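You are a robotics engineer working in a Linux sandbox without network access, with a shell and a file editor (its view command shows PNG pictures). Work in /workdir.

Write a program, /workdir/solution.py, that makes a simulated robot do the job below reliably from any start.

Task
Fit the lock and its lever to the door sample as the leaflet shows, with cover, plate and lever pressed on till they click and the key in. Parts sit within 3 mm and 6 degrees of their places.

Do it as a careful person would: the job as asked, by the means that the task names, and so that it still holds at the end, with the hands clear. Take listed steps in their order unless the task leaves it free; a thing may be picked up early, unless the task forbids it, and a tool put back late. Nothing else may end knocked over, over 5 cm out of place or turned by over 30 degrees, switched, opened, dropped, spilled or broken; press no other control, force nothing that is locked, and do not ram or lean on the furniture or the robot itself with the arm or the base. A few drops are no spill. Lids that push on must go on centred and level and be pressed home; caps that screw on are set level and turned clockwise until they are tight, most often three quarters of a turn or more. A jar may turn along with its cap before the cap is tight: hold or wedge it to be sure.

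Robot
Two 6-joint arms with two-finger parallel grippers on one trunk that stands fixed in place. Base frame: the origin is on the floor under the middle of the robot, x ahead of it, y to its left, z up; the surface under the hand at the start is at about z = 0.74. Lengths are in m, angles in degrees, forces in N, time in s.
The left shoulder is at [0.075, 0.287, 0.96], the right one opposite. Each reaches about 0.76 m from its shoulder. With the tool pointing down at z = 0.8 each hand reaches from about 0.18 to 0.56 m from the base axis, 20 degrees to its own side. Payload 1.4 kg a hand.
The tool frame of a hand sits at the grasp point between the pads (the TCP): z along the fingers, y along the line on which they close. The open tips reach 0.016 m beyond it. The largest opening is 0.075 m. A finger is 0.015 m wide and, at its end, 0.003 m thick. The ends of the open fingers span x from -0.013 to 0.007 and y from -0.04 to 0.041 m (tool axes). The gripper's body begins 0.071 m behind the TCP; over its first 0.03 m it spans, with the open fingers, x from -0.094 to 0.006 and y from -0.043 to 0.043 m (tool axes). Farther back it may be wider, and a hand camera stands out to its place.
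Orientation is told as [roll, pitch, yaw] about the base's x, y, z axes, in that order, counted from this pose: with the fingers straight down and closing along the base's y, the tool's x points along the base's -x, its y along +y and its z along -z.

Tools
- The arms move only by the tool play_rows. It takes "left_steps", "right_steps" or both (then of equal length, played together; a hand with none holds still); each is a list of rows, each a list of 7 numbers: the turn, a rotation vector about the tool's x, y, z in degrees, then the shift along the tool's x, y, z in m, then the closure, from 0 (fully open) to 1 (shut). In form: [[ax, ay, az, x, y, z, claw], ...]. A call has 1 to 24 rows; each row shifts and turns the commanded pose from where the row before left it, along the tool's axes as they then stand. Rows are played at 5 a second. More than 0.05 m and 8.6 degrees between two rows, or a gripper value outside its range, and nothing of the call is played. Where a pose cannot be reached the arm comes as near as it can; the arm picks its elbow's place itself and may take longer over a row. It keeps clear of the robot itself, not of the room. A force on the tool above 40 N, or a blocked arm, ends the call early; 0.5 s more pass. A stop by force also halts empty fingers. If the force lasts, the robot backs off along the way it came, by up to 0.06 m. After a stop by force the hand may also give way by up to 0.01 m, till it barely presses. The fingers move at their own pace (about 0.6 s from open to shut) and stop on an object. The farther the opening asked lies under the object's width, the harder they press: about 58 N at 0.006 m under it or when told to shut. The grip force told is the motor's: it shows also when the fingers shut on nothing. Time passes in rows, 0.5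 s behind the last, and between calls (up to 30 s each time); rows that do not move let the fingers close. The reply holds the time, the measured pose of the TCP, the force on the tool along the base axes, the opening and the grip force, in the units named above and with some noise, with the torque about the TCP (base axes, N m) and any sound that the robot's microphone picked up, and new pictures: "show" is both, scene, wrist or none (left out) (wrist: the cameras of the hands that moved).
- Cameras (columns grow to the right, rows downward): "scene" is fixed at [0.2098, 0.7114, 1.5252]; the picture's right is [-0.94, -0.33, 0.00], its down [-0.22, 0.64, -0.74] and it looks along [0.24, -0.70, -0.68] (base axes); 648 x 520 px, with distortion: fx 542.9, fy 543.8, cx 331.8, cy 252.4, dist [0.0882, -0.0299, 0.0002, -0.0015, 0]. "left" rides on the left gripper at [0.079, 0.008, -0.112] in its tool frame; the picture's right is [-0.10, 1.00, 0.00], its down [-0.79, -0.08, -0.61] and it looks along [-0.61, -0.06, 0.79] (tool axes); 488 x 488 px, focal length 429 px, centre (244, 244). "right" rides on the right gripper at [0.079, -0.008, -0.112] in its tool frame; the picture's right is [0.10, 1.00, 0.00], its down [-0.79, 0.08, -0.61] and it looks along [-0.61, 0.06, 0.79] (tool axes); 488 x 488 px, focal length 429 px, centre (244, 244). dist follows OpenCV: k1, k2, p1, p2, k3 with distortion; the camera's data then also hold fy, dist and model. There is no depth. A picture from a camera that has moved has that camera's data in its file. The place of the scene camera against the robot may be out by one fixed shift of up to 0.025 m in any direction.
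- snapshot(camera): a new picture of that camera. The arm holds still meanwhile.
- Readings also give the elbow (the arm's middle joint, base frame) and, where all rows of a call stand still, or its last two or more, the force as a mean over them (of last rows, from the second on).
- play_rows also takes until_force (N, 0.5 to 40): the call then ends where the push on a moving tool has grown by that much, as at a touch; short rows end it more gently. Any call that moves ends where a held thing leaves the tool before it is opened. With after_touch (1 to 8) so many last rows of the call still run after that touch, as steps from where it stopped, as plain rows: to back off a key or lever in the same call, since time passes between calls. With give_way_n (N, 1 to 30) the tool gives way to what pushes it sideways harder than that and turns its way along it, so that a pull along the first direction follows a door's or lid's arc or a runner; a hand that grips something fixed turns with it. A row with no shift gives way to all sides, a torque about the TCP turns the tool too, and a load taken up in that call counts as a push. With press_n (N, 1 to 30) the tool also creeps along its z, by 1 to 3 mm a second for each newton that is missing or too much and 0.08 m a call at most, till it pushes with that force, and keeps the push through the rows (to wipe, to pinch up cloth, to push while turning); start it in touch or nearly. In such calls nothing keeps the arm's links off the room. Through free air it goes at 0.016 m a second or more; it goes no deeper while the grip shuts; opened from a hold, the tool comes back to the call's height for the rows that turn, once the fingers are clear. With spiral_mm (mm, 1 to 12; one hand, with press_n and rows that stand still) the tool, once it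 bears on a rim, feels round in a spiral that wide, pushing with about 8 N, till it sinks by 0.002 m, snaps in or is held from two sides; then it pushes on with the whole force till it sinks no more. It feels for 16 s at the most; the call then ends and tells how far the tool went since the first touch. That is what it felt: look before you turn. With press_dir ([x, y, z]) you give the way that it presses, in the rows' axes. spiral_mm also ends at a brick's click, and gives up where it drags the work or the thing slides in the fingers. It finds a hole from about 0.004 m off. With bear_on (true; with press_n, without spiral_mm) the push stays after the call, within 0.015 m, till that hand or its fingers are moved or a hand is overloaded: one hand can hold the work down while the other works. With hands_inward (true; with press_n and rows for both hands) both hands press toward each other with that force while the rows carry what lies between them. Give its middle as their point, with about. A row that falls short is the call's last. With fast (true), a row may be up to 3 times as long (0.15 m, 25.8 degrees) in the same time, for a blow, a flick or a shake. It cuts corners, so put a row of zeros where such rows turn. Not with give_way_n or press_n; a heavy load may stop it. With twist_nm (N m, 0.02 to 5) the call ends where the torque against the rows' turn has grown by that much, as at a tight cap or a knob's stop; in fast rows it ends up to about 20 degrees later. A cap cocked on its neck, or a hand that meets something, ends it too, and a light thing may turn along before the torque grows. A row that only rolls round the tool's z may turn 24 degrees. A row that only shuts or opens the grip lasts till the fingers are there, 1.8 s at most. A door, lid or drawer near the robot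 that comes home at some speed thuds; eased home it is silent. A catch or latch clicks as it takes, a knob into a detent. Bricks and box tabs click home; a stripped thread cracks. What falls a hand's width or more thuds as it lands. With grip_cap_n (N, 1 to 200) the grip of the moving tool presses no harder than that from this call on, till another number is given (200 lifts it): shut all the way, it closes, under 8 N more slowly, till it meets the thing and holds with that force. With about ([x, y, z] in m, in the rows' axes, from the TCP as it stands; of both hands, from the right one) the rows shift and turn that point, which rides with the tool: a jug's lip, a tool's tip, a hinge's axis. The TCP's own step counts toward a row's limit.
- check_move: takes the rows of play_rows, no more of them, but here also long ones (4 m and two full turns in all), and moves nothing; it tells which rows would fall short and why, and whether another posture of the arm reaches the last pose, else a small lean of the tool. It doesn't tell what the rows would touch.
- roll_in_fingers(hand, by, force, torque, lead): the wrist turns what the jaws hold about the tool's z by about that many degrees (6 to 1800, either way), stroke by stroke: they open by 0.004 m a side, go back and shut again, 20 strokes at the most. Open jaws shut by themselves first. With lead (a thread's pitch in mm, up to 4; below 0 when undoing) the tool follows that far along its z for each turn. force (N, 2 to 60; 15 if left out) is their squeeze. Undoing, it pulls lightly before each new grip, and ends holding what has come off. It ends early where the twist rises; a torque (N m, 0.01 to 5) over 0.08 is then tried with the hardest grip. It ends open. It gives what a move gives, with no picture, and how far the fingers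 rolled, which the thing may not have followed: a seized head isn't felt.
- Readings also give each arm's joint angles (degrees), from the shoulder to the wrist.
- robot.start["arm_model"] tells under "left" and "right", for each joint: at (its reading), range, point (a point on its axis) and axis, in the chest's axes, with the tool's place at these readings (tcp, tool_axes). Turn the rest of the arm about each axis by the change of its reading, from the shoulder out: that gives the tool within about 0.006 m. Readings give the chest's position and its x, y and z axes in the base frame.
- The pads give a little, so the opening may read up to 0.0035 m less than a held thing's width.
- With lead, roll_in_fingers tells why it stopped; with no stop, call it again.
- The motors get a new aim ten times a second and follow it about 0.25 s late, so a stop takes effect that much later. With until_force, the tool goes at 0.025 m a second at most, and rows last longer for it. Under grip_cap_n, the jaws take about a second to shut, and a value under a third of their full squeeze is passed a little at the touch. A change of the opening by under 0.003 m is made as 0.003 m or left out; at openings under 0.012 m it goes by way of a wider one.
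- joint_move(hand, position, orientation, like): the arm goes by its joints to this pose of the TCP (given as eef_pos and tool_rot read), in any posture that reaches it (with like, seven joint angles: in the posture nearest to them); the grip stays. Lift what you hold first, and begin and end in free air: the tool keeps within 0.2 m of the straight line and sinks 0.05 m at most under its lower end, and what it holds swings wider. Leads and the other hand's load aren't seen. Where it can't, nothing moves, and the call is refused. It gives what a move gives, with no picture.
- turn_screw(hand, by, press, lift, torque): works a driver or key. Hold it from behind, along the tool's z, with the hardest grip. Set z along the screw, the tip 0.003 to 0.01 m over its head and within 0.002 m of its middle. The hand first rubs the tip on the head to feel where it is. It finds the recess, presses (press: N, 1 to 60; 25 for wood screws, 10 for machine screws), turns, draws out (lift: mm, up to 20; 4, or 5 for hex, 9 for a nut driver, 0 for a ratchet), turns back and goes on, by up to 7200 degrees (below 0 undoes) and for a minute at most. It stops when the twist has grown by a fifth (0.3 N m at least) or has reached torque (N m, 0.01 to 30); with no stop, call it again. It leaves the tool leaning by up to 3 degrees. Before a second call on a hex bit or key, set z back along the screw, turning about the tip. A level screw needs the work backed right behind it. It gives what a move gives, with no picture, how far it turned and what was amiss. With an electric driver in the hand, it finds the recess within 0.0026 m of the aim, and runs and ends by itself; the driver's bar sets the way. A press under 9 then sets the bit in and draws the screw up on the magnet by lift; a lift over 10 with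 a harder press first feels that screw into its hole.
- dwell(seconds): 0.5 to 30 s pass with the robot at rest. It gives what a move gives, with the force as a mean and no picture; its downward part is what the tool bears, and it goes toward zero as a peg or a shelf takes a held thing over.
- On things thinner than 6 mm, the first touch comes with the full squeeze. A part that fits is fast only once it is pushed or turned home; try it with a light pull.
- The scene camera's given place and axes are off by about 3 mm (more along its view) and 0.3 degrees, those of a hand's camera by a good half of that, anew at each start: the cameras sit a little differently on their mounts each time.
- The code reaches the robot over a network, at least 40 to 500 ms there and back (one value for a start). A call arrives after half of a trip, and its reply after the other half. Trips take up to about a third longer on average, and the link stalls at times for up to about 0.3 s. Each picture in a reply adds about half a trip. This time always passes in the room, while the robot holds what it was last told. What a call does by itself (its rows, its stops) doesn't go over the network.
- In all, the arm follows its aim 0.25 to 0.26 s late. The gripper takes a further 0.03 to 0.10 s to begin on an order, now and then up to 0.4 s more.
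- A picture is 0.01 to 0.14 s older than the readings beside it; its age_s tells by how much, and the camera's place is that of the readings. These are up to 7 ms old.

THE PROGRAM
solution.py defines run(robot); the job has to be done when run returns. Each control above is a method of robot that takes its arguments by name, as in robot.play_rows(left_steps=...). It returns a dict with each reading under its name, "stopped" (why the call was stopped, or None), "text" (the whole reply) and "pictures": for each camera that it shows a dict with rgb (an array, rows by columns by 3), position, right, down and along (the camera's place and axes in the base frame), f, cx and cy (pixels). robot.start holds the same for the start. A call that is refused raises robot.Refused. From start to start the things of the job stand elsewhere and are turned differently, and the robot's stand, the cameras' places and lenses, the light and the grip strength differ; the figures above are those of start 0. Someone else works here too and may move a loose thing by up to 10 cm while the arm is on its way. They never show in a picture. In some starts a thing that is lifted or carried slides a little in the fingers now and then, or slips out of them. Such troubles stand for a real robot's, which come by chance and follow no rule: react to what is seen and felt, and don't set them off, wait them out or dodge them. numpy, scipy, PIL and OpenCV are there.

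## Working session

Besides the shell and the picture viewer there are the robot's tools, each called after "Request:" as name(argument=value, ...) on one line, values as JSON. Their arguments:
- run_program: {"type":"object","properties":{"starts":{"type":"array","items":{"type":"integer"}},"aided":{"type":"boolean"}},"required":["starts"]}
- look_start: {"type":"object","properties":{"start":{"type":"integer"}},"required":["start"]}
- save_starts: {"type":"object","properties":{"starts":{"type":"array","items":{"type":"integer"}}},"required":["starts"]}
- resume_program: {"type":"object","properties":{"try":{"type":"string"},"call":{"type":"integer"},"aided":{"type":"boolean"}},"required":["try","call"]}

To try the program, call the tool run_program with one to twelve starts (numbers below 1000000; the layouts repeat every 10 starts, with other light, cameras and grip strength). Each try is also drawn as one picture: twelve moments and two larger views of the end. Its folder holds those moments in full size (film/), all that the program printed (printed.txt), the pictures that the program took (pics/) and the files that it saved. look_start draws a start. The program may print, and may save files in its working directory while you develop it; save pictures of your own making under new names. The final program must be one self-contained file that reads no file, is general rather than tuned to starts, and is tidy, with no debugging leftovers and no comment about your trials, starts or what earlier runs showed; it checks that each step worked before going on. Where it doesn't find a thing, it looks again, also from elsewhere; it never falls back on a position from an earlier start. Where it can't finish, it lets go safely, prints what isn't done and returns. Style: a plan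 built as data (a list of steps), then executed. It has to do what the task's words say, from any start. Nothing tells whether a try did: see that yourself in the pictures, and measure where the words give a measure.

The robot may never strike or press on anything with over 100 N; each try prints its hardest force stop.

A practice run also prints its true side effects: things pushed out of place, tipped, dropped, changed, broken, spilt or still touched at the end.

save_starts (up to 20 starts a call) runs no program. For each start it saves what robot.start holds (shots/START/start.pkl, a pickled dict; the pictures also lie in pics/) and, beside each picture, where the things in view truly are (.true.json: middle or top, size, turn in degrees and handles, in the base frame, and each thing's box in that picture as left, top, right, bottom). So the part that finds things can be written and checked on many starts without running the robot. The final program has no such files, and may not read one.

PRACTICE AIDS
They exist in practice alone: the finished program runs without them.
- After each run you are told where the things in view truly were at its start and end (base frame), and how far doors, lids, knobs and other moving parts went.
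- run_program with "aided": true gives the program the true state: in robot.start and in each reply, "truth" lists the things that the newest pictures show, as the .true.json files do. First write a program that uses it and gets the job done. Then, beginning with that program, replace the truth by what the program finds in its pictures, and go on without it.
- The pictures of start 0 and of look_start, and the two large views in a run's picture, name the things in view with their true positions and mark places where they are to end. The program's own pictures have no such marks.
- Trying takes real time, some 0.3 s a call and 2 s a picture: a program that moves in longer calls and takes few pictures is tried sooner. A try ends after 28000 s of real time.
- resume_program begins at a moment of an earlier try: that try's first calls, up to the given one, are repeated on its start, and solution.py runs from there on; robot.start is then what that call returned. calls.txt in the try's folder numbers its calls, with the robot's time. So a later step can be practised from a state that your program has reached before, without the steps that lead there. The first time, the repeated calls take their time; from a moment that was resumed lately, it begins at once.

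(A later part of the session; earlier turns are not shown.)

```bash
cd /workdir && cat src/h_parts.py src/i_search.py src/j_plan.py
```

```text
# ---------------------------------------------------------------- the parts, their seats and their grips

class Grip:
    """A way to hold a part: the tool's pose in the part's frame, before the fingers shut and after."""

    def __init__(self, tool, width, cost, way, tolerance=(1.3, 1.3, 1.2), shut=None):
        self.tool, self.shut = tool, tool if shut is None else shut
        self.width, self.cost, self.way, self.tolerance = width * MM, cost, way, np.array(tolerance) * MM


def grips_from_above(point, width, azimuths, cost=0.0, ahead=2.0, leans=range(-15, 60, 5)):
    """Grips with level closing that bring the fingertips' lowest corner down to a point."""
    found = []
    for azimuth in azimuths:
        for lean in leans:
            axes = downward(azimuth, lean)
            corner = min(((7, 0, 16), (-5, 0, 15)), key=lambda tip: (axes @ tip)[2])
            place = np.add(point, turn(Z, azimuth) @ X * -ahead * np.sign(lean + 5)) - axes @ corner
            found.append(Grip(pose(place * MM, axes), width, cost + 0.12 * abs(lean - 5), -Z))
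    return found


def lock_grips():
    """Grips from the front: one pad under the forend, the other over it with its tip on the case."""
    found = []
    for dip in range(14, 23, 2):
        along, _, up = turn(Y, dip).T
        for y in (-30, -17, -4):
            lower, upper = np.array([-55, y, -9.8]), np.array([-52, y, 9.8])
            tip = lower + along * (13.5 + (upper - lower) @ along)
            width = max((upper - lower) @ up, (7 - tip[2]) / up[2] - 0.5)
            for swing in range(-16, 25, 4):
                for side in (-1, 1):
                    axes = turn(Y, dip) @ turn(Z, swing) @ np.c_[side * Y, side * Z, X]
                    tool = pose((tip + up * width / 2 - axes @ (1, 0, 15.5)) * MM, axes)
                    cost = 0.35 * (dip - 14) ** 2 + 0.1 * abs(swing) + 0.15 * (y + 30)
                    found.append(Grip(tool, width, cost, along, (3, 2.5, 1.0), about((lower + upper) / 2, turn(Y, 13.5 - dip)) @ tool))
    return found


class Part:
    """How a part is taken and fitted. Lengths are given in millimetres, the seat in the door's frame.

    The part is lifted by `lift` to get free and starts `standoff` before its seat. Its `tip` may
    catch at the distances `catches`, and over the last `snap` it has to be pressed. A part with
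    an `entry` pose goes in askew at first.
    """

    def __init__(self, name, seat, grips, lift, standoff, tip=(0, 0, 0), catches=(), snap=0, turns=(0,), twists=True,
                 way=-Z, slack=14, weight=0.3, middle=(0, 0, 0), entry=None):
        self.name, self.grips, self.turns, self.twists = name, grips, turns, twists
        self.seat, self.way, self.weight = pose(np.array(seat) * MM), way, weight
        self.askew, self.entry = entry is not None, np.eye(4) if entry is None else entry
        self.lift, self.standoff, self.snap, self.slack = lift * MM, standoff * MM, snap * MM, slack * MM
        self.tip, self.middle, self.catches = np.array(tip) * MM, np.array(middle) * MM, np.array(catches) * MM


LEADING_CORNER = np.array([24.7, -112.3, 0])
LOCK_DEPTH = 76.6


def parts():
    all_round = range(0, 360, 15)
    return {part.name: part for part in [
        Part("lock", (0, 0, -19.8), lock_grips(), 30, 85, way=X, slack=20, weight=4.4, middle=(-18, -30, 0),
             entry=about(LEADING_CORNER, turn(Z, 3) @ turn(Y, 3))),
        Part("cylinder", (0, -72, 13.3),
             grips_from_above((0, -3, -10.5), 17, (90, 270)) + grips_from_above((0, -8, -10.5), 33, (0, 180), 3)
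             + grips_from_above((0, -1, -10.5), 17, (80, 100, 260, 280), 6),
             15, 60, (0, -6, -68), (54.7, 41.9), weight=2.3, middle=(0, -6, -34)),
        Part("spindle", (0, 0, 37), grips_from_above((0, 0, -18), 8, range(0, 360, 90)),
             32, 60, (0, 0, -92), (55, 42.2), turns=range(0, 360, 90), middle=(0, 0, -46)),
        Part("rose", (0, 0, 7.7), grips_from_above((0, 0, -6), 50, all_round),
             18, 52, (0, 0, -7.8), (38, 10), turns=(0, 180), slack=20),
        Part("cover", (0, 0, 9), grips_from_above((0, 0, -7), 54, all_round),
             12, 43, (0, 0, -5), (30, 7.7), 4, turns=all_round, twists=False, slack=20),
        Part("plate", (0, -80.1, 8.9), grips_from_above((0, 0, -7), 54, all_round),
             12, 21, (0, 8.1, -8.9), (13.3,), 4, slack=20,
             entry=pose(2.5 * MM * Y) @ about((0, 8.1, -8.9), turn(X, -12))),
        Part("lever", (0, 0, 9), grips_from_above((0, 0, 28), 19, (0, 180)),
             32, 35, (0, 0, 0), (28.5,), 8, weight=1.5, middle=(45, 0, 45)),
        Part("key", (0, -72, 43.3),
             grips_from_above((0, 0, -16), 5.7, (90, 270)) + grips_from_above((0, 0, -16), 24.9, (0, 180), 3),
             32, 33, (0, 0, -56), (26,)),
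    ]}


ON_HOLDER = {"spindle": (spindle_shape, (-40, 75, 67), 0), "rose": (rose_shape, (30, 60, 7.7), 0),
             "lever": (lever_shape, (19.7, -60, 0), 2.2), "key": (key_shape, (-40, -60, 30), 0)}


# ---------------------------------------------------------------- looking

class Lookout:
    """Takes the cameras to where they see what is wanted."""

    SURVEY = [(0.33, -35, 0.33, 20), (0.42, -33, 0.26, 24), (0.33, 8, 0.33, 20), (0.2, 10, 0.27, 3), (0.2, -40, 0.27, 3)]
    SPOTS = np.array(list(product(np.arange(0.23, 0.72, 0.08), np.arange(-0.52, 0.53, 0.08), [TABLE + 0.02])))

    def __init__(self, arms):
        self.arms, self.eyes, self.belief = arms, arms.eyes, arms.belief
        self.calibrated = set()
        self.seen = np.zeros(len(self.SPOTS))

    def landmarks(self, picture):
        for name in ("door", "holder"):
            if name in self.eyes.shapes:
                self.eyes.see(picture, name, quality=0.5, count=45)

    def look(self, hand, *names, **options):
        """Takes a picture and fits the landmarks and the named things. Gives the last one's fit."""
        picture = self.arms.picture(hand)
        self.landmarks(picture)
        return [None, *[self.eyes.see(picture, name, **options) for name in names]][-1]

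    def confirm(self, hand, name):
        """Looks whether a thing is where it is believed to be. One on the table may have shifted or be turned."""
        picture = self.arms.picture(hand)
        self.landmarks(picture)
        fit = self.eyes.see(picture, name, (spread(0.5, 0.3), spread(2, 1.5)), 0.4)
        if self.belief.parent[name] == "table" and (not fit or fit.quality < (0.66 if name == "cylinder" else 0.5)):
            x, y = self.belief.local[name][:2, 3]
            if self.spot(picture, name, (x - 0.12, x + 0.12, y - 0.12, y + 0.12), fit.quality + 0.05 if fit else 0):
                return
        if not fit:
            raise Missing("the %s is not where it was" % name)

    def calibrate(self, picture):
        """Ties an arm's errors to the door sample by a first sight of it."""
        self.eyes.see_fingers(picture)
        fits = self.eyes.candidates(picture, "door", (0.4, 0.72, -0.2, 0.2))
        if not fits or not self.eyes.convincing("door", fits[0]):
            return
        if "door" in self.eyes.shapes:
            self.belief.learn(picture.camera, "door", fits[0].place, fits[0].information, fits[0].pull)
        else:
            self.eyes.settle(picture, "door", fits[0])
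            self.eyes.add("stand", stand_shape(), "door", np.eye(4), spread(0, 0))
        self.calibrated.add(picture.hand)

    def spot(self, picture, name, area=BENCH, quality=0.0):
        """Searches a picture for a thing that rests on the table and enters it if it is there."""
        if name == "cover" and "holder" not in self.eyes.shapes:
            return False
        blockers = [(shape, place, 0.008) for shape, place, _ in self.eyes.blockers(picture, name)]
        fits = [fit for fit in self.eyes.candidates(picture, name, area) if self.eyes.convincing(name, fit)
                and fit.quality > quality and (name != "cover" or picture.unblocked(fit.place[None, :3, 3], blockers)[0])]
        note(picture, name, fits[0] if fits else Fit(np.eye(4)), -1)
        if not fits:
            return False
        self.eyes.settle(picture, name, fits[0])
        if name == "lock":
            self.eyes.add("rest", rest_shape(), "table", self.belief.local[name], spread(0, 0))
        if name == "holder":
            for key, (shape, place, droop) in ON_HOLDER.items():
                if self.belief.parent.get(key, "holder") == "holder":
                    self.eyes.add(key, shape(), "holder", pose(np.array(place) * MM, turn(Y, droop)), spread(0.6, 1.5))
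        return True

    def scan(self, hand, view, names, area=BENCH):
        """Takes a picture from a viewpoint and searches it for those of the things that are not yet found."""
        view = self.arms.within_reach(hand, view)
        if not self.arms.admits(hand, view):
            return
        self.arms.park(HANDS[hand == "left"])
        self.arms.travel(hand, view)
        picture = self.arms.picture(hand)
        if hand in self.calibrated:
            self.landmarks(picture)
        else:
            self.calibrate(picture)
        self.seen += self.sights(hand, view, self.SPOTS)
        for name in names if hand in self.calibrated else ():
            if name not in self.eyes.shapes:
                self.spot(picture, name, area)
            elif name != "holder":
                self.eyes.see(picture, name, quality=0.55, count=self.eyes.kinds[name].least[1])

    def round_views(self):
        """Yields views of the whole bench: fixed ones, then such of the spots seen least, and all that once more."""
        for attempt in range(2):
            yield from ((hand, self.arms.polar(hand, *view)) for hand in HANDS[::-1] for view in self.SURVEY)
            for _ in range(14):
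                least = np.argmin(self.seen + 0.5 * np.linalg.norm(self.SPOTS[:, :2] - (0.4, 0), axis=1))
                self.seen[least] += 0.3
                yield from islice(self.viewpoints(self.SPOTS[least], 0.06), attempt, attempt + 1)

    def survey(self, names):
        """Looks round with both hands till all these things are found."""
        for hand, view in self.round_views():
            self.scan(hand, view, names)
            if len(self.calibrated) == 2 and all(name in self.eyes.shapes for name in names):
                return
        missing = [name for name in ("door", *names) if name not in self.eyes.shapes]
        if missing or len(self.calibrated) < 2:
            raise Setback("could not find the " + ", ".join(missing or ["door"]))

    def sights(self, hand, tool, points):
        """How well the hand's camera would see each of these points from a pose of the tool."""
        mount = self.belief.local[hand + " camera"]
        seen, eye = carry(inv(tool @ mount), points), (tool @ mount)[:3, 3]
        free = (np.abs(seen[:, :2]).max(1) < 0.48 * seen[:, 2]) & (seen[:, 2] > 0.1)
        free &= ~finger_shape(Arms.OPEN).hides(carry(inv(tool), points), mount[:3, 3], 0.006)
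        for shape, place in self.arms.obstacles(hand):
            free &= ~shape.hides(carry(inv(place), points), carry(inv(place), eye))
        return free * np.minimum(0.3 / np.linalg.norm(seen, axis=1), 1) ** 3

    def viewpoints(self, target, scatter):
        """Yields hands and poses from which the cameras see the region round a point, from ever other sides."""
        views = []
        for hand in HANDS:
            mount = self.belief.local[hand + " camera"]
            bearing = np.degrees(np.arctan2(*(target - self.arms.chains[hand].base)[1::-1]))
            for swing, lean, distance in product(range(-60, 61, 30), range(-15, 46, 15), (0.25, 0.32, 0.42)):
                axes = downward(bearing + swing, lean)
                tool = pose(target - axes @ carry(mount, distance * unit((0, -0.2, 1))), axes)
                if self.arms.margin(hand, tool) > 5 and tool[2, 3] > TABLE + 0.125:
                    views.append((hand, tool, unit((tool @ mount)[:3, 3] - target)))
        points = target + np.random.default_rng(0).normal(size=(60, 3)) * (scatter, scatter, 0)
        sights = np.array([self.sights(hand, tool, points) for hand, tool, _ in views]).reshape(-1, len(points))
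        unseen, fresh = np.ones(len(points)), np.array([side[2] for _, _, side in views])
        while (sights @ unseen * fresh).any():
            best = np.argmax(sights @ unseen * fresh)
            hand, tool, side = views[best]
            fresh[best] = 0
            if self.arms.admits(hand, tool, 0.025):
                unseen *= 1 - 0.5 * sights[best]
                fresh *= [1 - 0.8 * max(side @ view[2], 0) ** 8 for view in views]
                yield hand, tool

    def find_again(self, name):
        """Searches for a thing round where it was, from the viewpoints that show most, and then everywhere."""
        x, y = self.belief.between("table", name)[0][:2, 3]
        for key in [name] + [key for key in ON_HOLDER if self.belief.parent[key] == name]:
            self.eyes.shapes.pop(key, None)
        steps = np.arange(-0.1, 0.11, 0.025)
        points = carry(self.belief.place("table"), [(x + dx, y + dy, 0.02) for dx in steps for dy in steps])
        views = [(hand, self.arms.polar(hand, *view)) for hand in HANDS for view in self.SURVEY]
        sights = [self.sights(*view, points) for view in views]
        unseen = np.ones(len(points))
        for _ in range(6):
            best = int(np.argmax(np.dot(sights, unseen)))
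            unseen *= 1 - 0.8 * sights[best]
            sights[best] = 0 * unseen
            self.scan(*views[best], [name], (x - 0.16, x + 0.16, y - 0.16, y + 0.16))
            if name in self.eyes.shapes:
                return
        self.survey([name])


# ---------------------------------------------------------------- choosing hands and grips

class Choice:
    """A hand, a grip and the pose that the part is to be brought to."""

    def __init__(self, cost, hand, grip, goal):
        self.cost, self.hand, self.grip, self.goal = cost, hand, grip, goal


class Planner:
    STANDS = ("holder", "rest")
    FITTED = ("door", "rose", "cover", "plate", "cylinder")

    def __init__(self, arms):
        self.arms, self.eyes, self.belief = arms, arms.eyes, arms.belief

    def pick_poses(self, hand, part, grip, place):
        """The tool's poses for taking a part that stands at a place: coming near, holding, lifted."""
        tool = place @ grip.tool
        near = self.arms.within_reach(hand, shifted(tool, -0.032 * place[:3, :3] @ grip.way))
        return [near, tool, shifted(tool, (part.lift + 0.008) * Z)]

    def seat_poses(self, part, grip, seat):
        """The tool's poses for fitting a part: before its seat and in it."""
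        door = self.belief.place("door")
        return [door @ shifted(seat, -part.standoff * part.way) @ part.entry @ grip.shut,
                door @ shifted(seat, -0.03 * part.way[0] * part.way) @ grip.shut]

    def strain(self, hand, poses):
        """A cost for nearing the joints' limits, without bound beyond them."""
        margin = min(self.arms.margin(hand, tool) for tool in poses)
        return np.inf if margin < 3 else 30 / margin

    def bodies(self, hand, part, grip, tool):
        """The gripper, the forearm and the part at a pose of the tool."""
        load = self.eyes.shapes[part.name], inv(grip.tool)
        return self.arms.bodies(hand, self.arms.chains[hand].joints(tool), grip.width + part.slack, load)

    def crowding(self, hand, part, grip, poses, support, without=()):
        """A cost for coming near other things, without bound at a touch. The fingertips may near the support."""
        arms = self.arms
        support = [name for name in support if self.belief.parent.get(name) in ("table", "door") and name != part.name
                   and (name in ("door", *self.STANDS) or self.belief.parent[name] == "door")]
        obstacles = arms.obstacles(hand, (part.name, *support, *without))
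        supports = [(self.eyes.shapes[name], self.belief.place(name)) for name in support if name in self.eyes.shapes]
        loose = [(self.eyes.shapes[name], self.belief.place(name)) for name in self.loose() if name not in (part.name, *without)]
        opening = round((grip.width + part.slack) / 0.002) * 0.002
        least = 0.015
        for tool in poses:
            gripper, forearm, load = self.bodies(hand, part, grip, tool)
            least = arms.room([(hand_shape(opening, False), tool), forearm], supports, limit=least - 0.002) + 0.002
            least = arms.room([gripper, forearm], obstacles, False, least)
            least = arms.room([load], loose, False, least)
            if least < 0.004:
                return np.inf
        return 0.05 / least

    def loose(self):
        """The small parts that stand on the table."""
        return [name for name in ("cylinder", "plate", "cover") if name in self.eyes.shapes and self.belief.parent[name] == "table"]

    def choose(self, part, place, without=()):
        """The best way to bring a part from a place straight to its seat, or None."""
        options = []
        for hand in HANDS:
            for grip in part.grips:
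                cost = grip.cost + self.strain(hand, [place @ grip.tool])
                if cost < np.inf:
                    cost = grip.cost + self.strain(hand, self.pick_poses(hand, part, grip, place))
                for spin in part.turns if cost < np.inf else ():
                    seat = part.seat @ flat(0, 0, 0, spin)
                    options.append(Choice(cost + self.strain(hand, self.seat_poses(part, grip, seat)), hand, grip, seat))
        best = Choice(np.inf, None, None, None)
        for option in sorted(options, key=lambda option: option.cost):
            if option.cost + 6.5 >= best.cost:
                break
            hand, grip = option.hand, option.grip
            option.cost += self.crowding(hand, part, grip, self.pick_poses(hand, part, grip, place), self.STANDS, without)
            if option.cost < best.cost:
                option.cost += self.crowding(hand, part, grip, self.seat_poses(part, grip, option.goal), self.FITTED, without)
            best = min(best, option, key=lambda choice: choice.cost)
        return best if best.hand else None

    def swept(self, part, choice):
        """The shapes of arm and part at the poses that a choice leads through."""
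        hand, grip = choice.hand, choice.grip
        poses = self.pick_poses(hand, part, grip, self.belief.place(part.name)) + self.seat_poses(part, grip, choice.goal)
        return [body for tool in poses for body in self.bodies(hand, part, grip, tool)]

    def best_grips(self, part, poses_of, support, most=16):
        """The cheapest hands and grips that manage the poses which a function gives for each."""
        ranked = sorted(((grip.cost + self.strain(hand, poses_of(hand, grip)), hand, grip) for hand in HANDS
                         for grip in part.grips), key=lambda entry: entry[0])
        found = []
        for cost, hand, grip in ranked:
            if cost < np.inf and sum(entry[1] == hand for entry in found) < most:
                cost += self.crowding(hand, part, grip, poses_of(hand, grip), support)
                if cost < np.inf:
                    found.append((cost, hand, grip))
        return found

    def detour(self, part, avoid=()):
        """The best way to stand a part on a free spot of the table from which it can be fitted, or None."""
        place, table = self.belief.place(part.name), self.belief.place("table")
        firsts = self.best_grips(part, lambda hand, grip: self.pick_poses(hand, part, grip, place), self.STANDS)
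        seconds = self.best_grips(part, lambda hand, grip: self.seat_poses(part, grip, part.seat), self.FITTED, 4)
        shape, resting = self.eyes.shapes[part.name], self.eyes.kinds[part.name].resting
        obstacles = self.arms.obstacles(None, [part.name]) + list(avoid)
        options = []
        for x in np.arange(0.28, 0.47, 0.045):
            for y in np.arange(-0.3, 0.31, 0.06):
                room = self.arms.room([(shape, table @ flat(x, y, 0, 0) @ resting)], obstacles, False, 0.07)
                for yaw in range(0, 360, 20) if room > 0.035 and firsts and seconds else ():
                    goal = flat(x, y, 0, yaw) @ resting
                    first, second = (min(((cost + self.strain(hand, [table @ goal @ grip.tool]), hand, grip)
                                          for cost, hand, grip in group), key=lambda entry: entry[0]) for group in (firsts, seconds))
                    cost = first[0] + second[0] + 0.2 / room + 5 * apart(table @ goal, place)[0]
                    options.append(Choice(cost, *first[1:], goal))
        found = []
        for option in sorted(options, key=lambda option: option.cost)[:60]:
            if len(found) < 5 and all(apart(option.goal, other.goal)[0] > 0.01 for other in found):
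                poses = self.pick_poses(option.hand, part, option.grip, table @ option.goal)
                option.cost += self.strain(option.hand, poses) + self.crowding(option.hand, part, option.grip, poses, ())
                onward = option.cost < np.inf and self.choose(part, table @ option.goal)
                if onward:
                    option.cost += onward.cost
                    found.append(option)
        return min(found, key=lambda option: option.cost, default=None)
```

```bash
cd /workdir && cat src/k_job.py
```

```text
# ---------------------------------------------------------------- the job

class Fitter:
    ATTEMPTS = 7

    def __init__(self, robot):
        self.eyes = Eyes(robot.start)
        self.arms = Arms(robot, self.eyes)
        self.lookout = Lookout(self.arms)
        self.planner = Planner(self.arms)
        self.belief = self.eyes.belief
        self.parts = parts()

    def survey(self, *names):
        self.withdraw()
        self.lookout.survey(names)

    def withdraw(self):
        for hand in HANDS:
            self.arms.park(hand)

    def give_up(self, refused):
        for hand in HANDS:
            try:
                self.arms.park(hand)
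            except (Setback, refused):
                print("The %s hand could not be drawn back." % hand)

    def fit(self, name):
        """Fetches a part and fits it. What has gone missing is searched for, and the step is begun again."""
        part = self.parts[name]
        for attempt in range(self.ATTEMPTS):
            try:
                choice = self.make_way(part)
                self.take(part, choice)
                mark("held " + name, choice)
                self.put_in(part, choice)
                return
            except Moved as trouble:
                note("MOVED", trouble)
            except Missing as trouble:
                note("MISSING", trouble)
                self.recover()
        raise Setback("the %s could not be fetched" % name)

    def put_in(self, part, choice):
        if part.name == "lock":
            self.slide_lock_in(choice.hand)
            self.let_go(part, choice, "door")
            self.push_lock_home(choice.hand, choice.grip)
        else:
            self.fit_from_above(part, choice.hand, choice.goal)
            self.let_go(part, choice, "door")
            self.check_seat(part, choice)

    def recover(self):
        hand, name = self.busy
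        self.arms.claw[hand] = 0.0
        self.arms.rise(hand, 0.03)
        self.lookout.find_again("holder" if self.belief.parent[name] == "holder" else name)

    def make_way(self, part):
        """Gives a way to fit a part. If need be, things in its way or the part itself are stood elsewhere first."""
        planner = self.planner
        for _ in range(4):
            place = self.belief.place(part.name)
            others = [name for name in planner.loose() if name != part.name]
            choice, unhindered = planner.choose(part, place), planner.choose(part, place, others)
            if choice and choice.cost < unhindered.cost + 12:
                return choice
            avoid = planner.swept(part, unhindered) if unhindered else []
            if unhindered:
                name = min(others, key=lambda key: self.arms.room(avoid, [(self.eyes.shapes[key], self.belief.place(key))], False))
            else:
                name = part.name
            detour = name in planner.loose() and planner.detour(self.parts[name], avoid)
            if choice and not detour:
                return choice
            if not detour:
                break
            self.take(self.parts[name], detour)
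            self.set_down(self.parts[name], detour)
        raise Setback("no hand can bring the %s to its place" % part.name)

    # -- taking and letting go

    def settle(self, hand, aim, tolerance, point=0 * Z, tries=8):
        """Corrects the tool's pose till one of its points is within a tolerance along each of its axes."""
        for _ in range(tries):
            off = inv(aim) @ self.belief.place(hand)
            note("  settle", (carry(off, point) - point) / MM, np.degrees(rotvec(off)))
            if (np.abs(carry(off, point) - point) < tolerance).all() and np.abs(rotvec(off)).max() < np.radians(1.2):
                return True
            self.arms.glide(hand, aim, 0.006)
        return False

    def in_fingers(self, hand, shift_mm, turn_degrees):
        """The doubt about a held thing's pose after it may have slid between the pads."""
        slopes = adjoint(inv(self.belief.local[self.arms.held[hand]]) @ pose(0.008 * Z))
        return slopes @ spread(np.array([1, 0.2, 1]) * shift_mm, np.array([0.3, 1, 0.3]) * turn_degrees) @ slopes.T

    def look_at_load(self, hand):
        """Looks how a thing sits in the fingers."""
        doubts = spread(0.5, 0.3), self.in_fingers(hand, 2.5, 3), self.in_fingers(hand, 6, 10)
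        self.lookout.look(hand, self.arms.held[hand], doubts=doubts)

    def take(self, part, choice):
        arms, belief, name, hand, grip = self.arms, self.belief, part.name, choice.hand, choice.grip
        note("TAKE", name, hand, choice.cost, grip.tool[:3, 2] * 10, grip.width)

        def aim(back=0.0, far=0.0):
            tool = belief.place(name) @ shifted(grip.tool, -back * grip.way) @ pose(-far * Z)
            return arms.within_reach(hand, tool, 10 if back else 0)

        def watch():
            self.lookout.confirm(hand, name)
            distance, angle = apart(planned, belief.place(name))
            if distance > 0.02 or angle > 12:
                raise Moved("the %s has moved" % name)
        self.busy, planned = (hand, name), belief.place(name)
        arms.park(HANDS[hand == "left"])
        far = [(back, far) for back, far in ((0.04, 0.06), (0.05, 0.035), (0.065, 0)) if arms.admits(hand, aim(back, far))]
        for view in far[:1] + [(0.028, 0)]:
            if not far or view is not far[0]:
                arms.claw[hand] = max(0, 1 - (grip.width + part.slack) / arms.OPEN)
            arms.travel(hand, aim(*view))
            watch()
        arms.glide(hand, aim(0.016), 0.006)
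        arms.glide(hand, aim(0.005), 0.006)
        self.settle(hand, aim(), 1.5 * grip.tolerance)
        watch()
        self.settle(hand, aim(), grip.tolerance)
        arms.idle_bias[hand] = arms.bias[hand]
        off = six_of(inv(grip.tool) @ belief.between(name, hand)[0]) * (1, 0, 1, 1, 1, 1)
        width = arms.fingers(hand, 0)[hand + "_gripper_width"]
        note("closed", width / MM, grip.width / MM)
        if not max(grip.width - 0.006, 0.4 * grip.width) < width < grip.width + 0.004:
            arms.fingers(hand, grip.width + part.slack)
            raise Missing("the fingers did not close on the %s" % name)
        stood_in_holder = belief.parent[name] == "holder"
        belief.put(name, hand, inv(grip.shut @ nudge(off)), spread(0.5, 0.8))
        self.eyes.shapes[name] = self.eyes.shapes[name].unshaded()
        middle = carry(belief.local[name], part.middle)
        arms.held[hand], arms.width[hand], arms.weight[hand] = name, width, (part.weight, middle)
        if stood_in_holder:
            self.pull_out(part, hand)
        else:
            arms.glide(hand, shifted(belief.place(hand), (part.lift + 0.008) * arms.up()), 0.006)
            arms.weigh(hand, middle)
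        belief.loosen(name, self.in_fingers(hand, 1.8, 2.5))
        self.look_at_load(hand)
        note("in hand", six_of(inv(grip.tool) @ belief.between(name, hand)[0]))

    def pull_out(self, part, hand):
        """Draws a part upright out of the holder, rocking it a little. If the holder comes along, it goes back."""
        arms, belief = self.arms, self.belief
        held, weight = belief.local[part.name], arms.weight[hand]
        place = belief.between("holder", part.name)[0]
        upright = belief.place("holder") @ flat(*place[:3, 3], yaw_of(place))
        for tilt in (0 * Z, -Y, Y, X, -X):
            heights = np.r_[0, 0, np.linspace(0, part.lift + 0.008, 12), part.lift + 0.008]
            rocking = [0.7 * np.array([np.cos(2 * k), np.sin(2 * k), 0]) * (2 < k < 11) + tilt for k in range(len(heights))]
            arms.trace(hand, [upright @ pose(height * Z) @ about(part.tip / MM, rot(np.radians(lean))) @ inv(held)
                              for height, lean in zip(heights, rocking)])
            excess = arms.weigh(hand, weight[1]) - part.weight
            note("excess", excess)
            if excess < 1 or excess < 2.2 and self.eyes.see(arms.picture(hand), "holder"):
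                return
            arms.glide(hand, upright @ inv(held), 0.004, free=False)
            arms.weight[hand] = weight
            arms.glide(hand, upright @ inv(held), rows=4, free=False)
        raise Setback("the %s sticks in the holder" % part.name)

    def let_go(self, part, choice, parent):
        """Eases the arm, opens the fingers and draws them back."""
        arms, belief, hand = self.arms, self.belief, choice.hand
        arms.release(hand, parent)
        arms.glide(hand, belief.place(hand), rows=4, free=False)
        arms.fingers(hand, choice.grip.width + part.slack)
        way = belief.place(part.name)[:3, :3] @ choice.grip.way
        arms.reach(hand, arms.within_reach(hand, shifted(belief.place(hand), -0.032 * way)), 0.006)

    def set_down(self, part, choice):
        arms, belief, hand, name = self.arms, self.belief, choice.hand, part.name

        def aim(height):
            return belief.place("table") @ shifted(choice.goal, height * Z) @ inv(belief.local[name])
        arms.travel(hand, aim(0.02))
        self.look_at_load(hand)
        self.settle(hand, aim(0.008), 0.002)
        arms.glide(hand, aim(-0.002), 0.002, force=-(2 + part.weight) * Z, point=carry(belief.local[name], part.tip))
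        self.let_go(part, choice, "table")
        place = belief.local[name]
        belief.put(name, "table", flat(*place[:2, 3], 0, yaw_of(place)) @ self.eyes.kinds[name].resting, spread((3, 3, 0.4), (0.1, 0.1, 3)))
        self.lookout.confirm(hand, name)

    # -- the lock

    def lock_tool(self, hand, depth, inset=0.0, rise=0.0, yaw=0.0, pitch=0.0):
        """The tool's pose that puts the lock's leading corner so many millimetres into the mortise."""
        place = shifted(self.parts["lock"].seat, np.array([depth - LOCK_DEPTH, inset, rise]) * MM)
        askew = about(LEADING_CORNER, turn(Z, yaw) @ turn(Y, pitch))
        return self.belief.place("door") @ place @ askew @ inv(self.belief.local["lock"])

    def lock_corner(self):
        """Depth, inset and rise of the lock's leading corner in millimetres."""
        off = inv(self.parts["lock"].seat) @ self.belief.between("door", "lock")[0]
        corner = carry(off, LEADING_CORNER * MM) / MM - LEADING_CORNER + LOCK_DEPTH * X
        note("  corner", corner, np.degrees(rotvec(off)))
        return corner

    def catch_mortise(self, hand, offset):
        """Sets the lock's leading corner on the door's edge and slides it up or down till it drops in."""
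        arms = self.arms
        corner = carry(self.belief.local["lock"], LEADING_CORNER * MM)
        arms.glide(hand, self.lock_tool(hand, 1.5, 5, offset, 3, 3), 0.003, free=False)
        depth, _, rise = self.lock_corner()
        way, strength = -np.sign(rise - offset), 0.0
        for _ in range(12):
            force = np.array([2, 0, way * strength])
            arms.glide(hand, self.lock_tool(hand, depth + 1, 5, offset, 3, 3), force=force, point=corner)
            depth, _, rise = self.lock_corner()
            if depth > 3.5:
                return True
            way, strength = (-way, 0.3) if way * (rise - offset) > 1.5 else (way, strength + 0.4)
        return False

    def slide_lock_in(self, hand):
        """Leads the lock into the mortise, corner first, as far as the fingers can follow."""
        arms = self.arms
        corner, rear = carry(self.belief.local["lock"], np.array([LEADING_CORNER, (24.7, -30, 0)]) * MM)
        arms.travel(hand, self.lock_tool(hand, -12, 5, 25, 3, 3))
        for offset in (0, 0, -1.5, 1.5, 0, -3, 3):
            for back in (-12, -8):
                self.belief.loosen("lock", spread(0.3, 0.5))
                self.look_at_load(hand)
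                arms.glide(hand, self.lock_tool(hand, back, 5, offset, 3, 3), 0.006)
            if not self.catch_mortise(hand, offset):
                continue
            depth = min(self.lock_corner()[0], 6)
            arms.glide(hand, self.lock_tool(hand, depth, -1, 0, 3, 1), rows=4, force=np.array([1.5, -1.5, 0]), point=corner)
            arms.glide(hand, self.lock_tool(hand, 14, -1, 0, 1.5), 0.002, force=np.array([2, -1, 0]), point=corner)
            for push in np.arange(2, 7, 0.5):
                depth = self.lock_corner()[0]
                if depth > 48:
                    return
                arms.glide(hand, self.lock_tool(hand, min(depth + 15, 50)), 0.003, force=push * X, point=rear)
            arms.glide(hand, self.lock_tool(hand, -8), 0.004, force=-X, point=rear)
        raise Setback("the lock does not go into the mortise")

    def push_lock_home(self, hand, grip):
        """Pushes the forend into its recess with the shut fingers."""
        arms, belief, seat = self.arms, self.belief, self.parts["lock"].seat
        tip = np.array([1, 0, 16]) * MM

        def aim(out, y):
            place = carry(seat, np.array([-55 - out, y, 0]) * MM) - grip.tool[:3, :3] @ tip
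            return belief.place("door") @ pose(place, grip.tool[:3, :3])
        arms.fingers(hand, 0.002)
        for y in (-30, -45, -12, -30):
            belief.loosen("lock", spread((2, 0.5, 0.5), 0.3))
            self.lookout.look(hand, "lock")
            out = LOCK_DEPTH - self.lock_corner()[0]
            self.settle(hand, aim(out + 6, y), 0.002)
            arms.glide(hand, aim(out - 2, y), 0.004, free=False)
            arms.glide(hand, aim(0, y), 0.003, force=2.5 * X, point=tip)
            note("  tip", (inv(aim(0, y)) @ belief.place(hand))[:3, 3] / MM)
            arms.glide(hand, aim(0, y), rows=5, force=9 * X, point=tip)
            arms.glide(hand, belief.place(hand), rows=4, force=X, point=tip)
            short = (aim(0, y) - belief.place(hand))[0, 3]
            note("  short", short / MM)
            arms.glide(hand, aim(30, y), 0.006)
            belief.put("lock", "door", shifted(seat, -max(short, 0) * X), spread((2, 0.5, 0.4), 0.2))
            self.lookout.look(hand, "lock")
            if short < 0.002 and self.lock_corner()[0] > LOCK_DEPTH - 3.5:
                belief.put("lock", "door", seat, spread(0.3, 0.1))
                return
        raise Setback("the lock does not go home")

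    # -- the parts that go in from above

    def over_seat(self, part, seat, height, twist=0.0):
        """The tool's pose that holds a part at a height over its seat."""
        place = shifted(seat, height * Z) @ about(part.tip / MM, turn(Z, twist))
        return self.belief.place("door") @ place @ inv(self.belief.local[part.name])

    def off_seat(self, part, seat):
        """How far the part's tip is from its place, along the door's axes."""
        place = self.belief.between("door", part.name)[0]
        off = carry(place, part.tip) - carry(seat, part.tip)
        note("  off", off / MM, np.degrees(rotvec(place @ inv(seat))))
        return off

    def hover(self, part, hand, seat):
        """Brings a part just over where it goes in, by sight."""
        for height in (part.standoff + 0.004, part.standoff, part.catches[0] + 0.004):
            self.look_at_load(hand)
            aim = self.over_seat(part, seat @ part.entry, height)
            self.settle(hand, aim, 0.0015, carry(self.belief.local[part.name], part.tip), 3)

    def hook_on(self, part, hand, seat):
        """Sets a tilted part on, draws its low end against what it goes over, and levels it."""
        tip, height = carry(self.belief.local[part.name], part.tip), part.catches[0] - 0.0015
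        for entry, force in ((part.entry, (0, 0, -1.2)), (part.entry, (0, -2.9, -1.5)), (np.eye(4), (0, -2, -2))):
            self.arms.glide(hand, self.over_seat(part, seat @ entry, height - 0.001), 0.003, 4, force=np.array(force), point=tip)
            height = self.off_seat(part, seat)[2]
        return height < part.catches[0] - 0.0025

    def feel_in(self, part, hand, seat):
        """Lowers a part with a light push. Where it catches, it is nudged and twisted about till it sinks."""
        arms = self.arms
        tip = carry(self.belief.local[part.name], part.tip)
        if not part.askew:
            arms.glide(hand, self.over_seat(part, seat, part.catches[0] - 0.0025), 0.002, free=False)
        elif not self.hook_on(part, hand, seat):
            return False
        lowest, stalls, strength = part.catches[0], 0, 0.0
        while stalls < 14:
            *aside, height = self.off_seat(part, seat)
            if np.hypot(*aside) > 0.007 or height < -0.006:
                return False
            if height < part.snap + 0.0015:
                return True
            if height < lowest - 0.002:
                lowest, stalls, strength = height, 0, 0.0
                goal = max([height - 0.015, -0.002] + [catch - 0.002 for catch in part.catches if catch < height - 0.001])
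                arms.glide(hand, self.over_seat(part, seat, goal), 0.003, 3, force=-0.6 * Z, point=tip)
                continue
            stalls += 1
            strength = np.clip(strength + (0.35 if np.hypot(*aside) < 0.002 else -0.2), 0, 2.5)
            nudge_way = unit(np.array([np.cos(2.4 * stalls), np.sin(2.4 * stalls)]) - np.divide(aside, 0.0012))
            twist = part.twists * min(0.4 * (stalls - 1), 3.5) * np.sin(1.9 * stalls)
            force = np.r_[strength * nudge_way, -1.3 - 0.1 * stalls]
            arms.glide(hand, self.over_seat(part, seat, height - 0.001, twist), 0.003, 4, force=force, point=tip)
        return False

    def press(self, part, hand, seat):
        """Bears on a held part. One that has to click gets ever harder shoves till it does."""
        arms, point, clicks = self.arms, self.belief.local[part.name][:3, 3], self.arms.clicks
        for force in (12, 16, 20, 24, 28, 32, 35) if part.snap else (0,):
            aim = self.over_seat(part, seat, self.off_seat(part, seat)[2] - 0.001)
            arms.glide(hand, aim, rows=4, force=-(8 if part.snap else 3) * arms.up(), point=point)
            if force:
                arms.shove(hand, (8 - force) * arms.up())
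                note("  shove", force)
            if arms.clicks > clicks:
                return True
        return not part.snap

    def fit_from_above(self, part, hand, seat):
        arms = self.arms
        arms.travel(hand, self.over_seat(part, seat @ part.entry, part.standoff + 0.012))
        for aside in ((0, 0), (0, 0), (-1.2, 0), (1.2, 0), (0, 1.2), (0, -1.2)):
            clicks, aim = arms.clicks, shifted(seat, np.r_[aside, 0] * MM)
            self.hover(part, hand, aim)
            if self.feel_in(part, hand, aim) and (part.snap and arms.clicks > clicks or self.press(part, hand, seat)):
                return
            note("AGAIN")
            arms.glide(hand, self.belief.place(hand), rows=4, free=False)
            rise = part.standoff + 0.008 - self.off_seat(part, seat)[2]
            arms.glide(hand, shifted(self.belief.place(hand), rise * arms.up()), 0.004, free=False)
            arms.glide(hand, self.over_seat(part, seat @ part.entry, part.standoff + 0.008), 0.004)
            self.belief.loosen(part.name, self.in_fingers(hand, 1.5, 2))
        raise Setback("the %s does not go in" % part.name)

    def check_seat(self, part, choice):
        """Looks whether a part that was let go sits in its place."""
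        self.belief.put(part.name, "door", choice.goal, spread((0.4, 0.4, 1.5), (0.5, 0.5, 2)))
        seen = self.lookout.look(choice.hand, part.name, doubts=(spread(0.5, 0.3), spread((0.5, 0.5, 5), 1)))
        if not seen or self.off_seat(part, choice.goal)[2] > 0.003:
            raise Setback("the %s does not sit in its place" % part.name)


def mark(*what):
    pass
```

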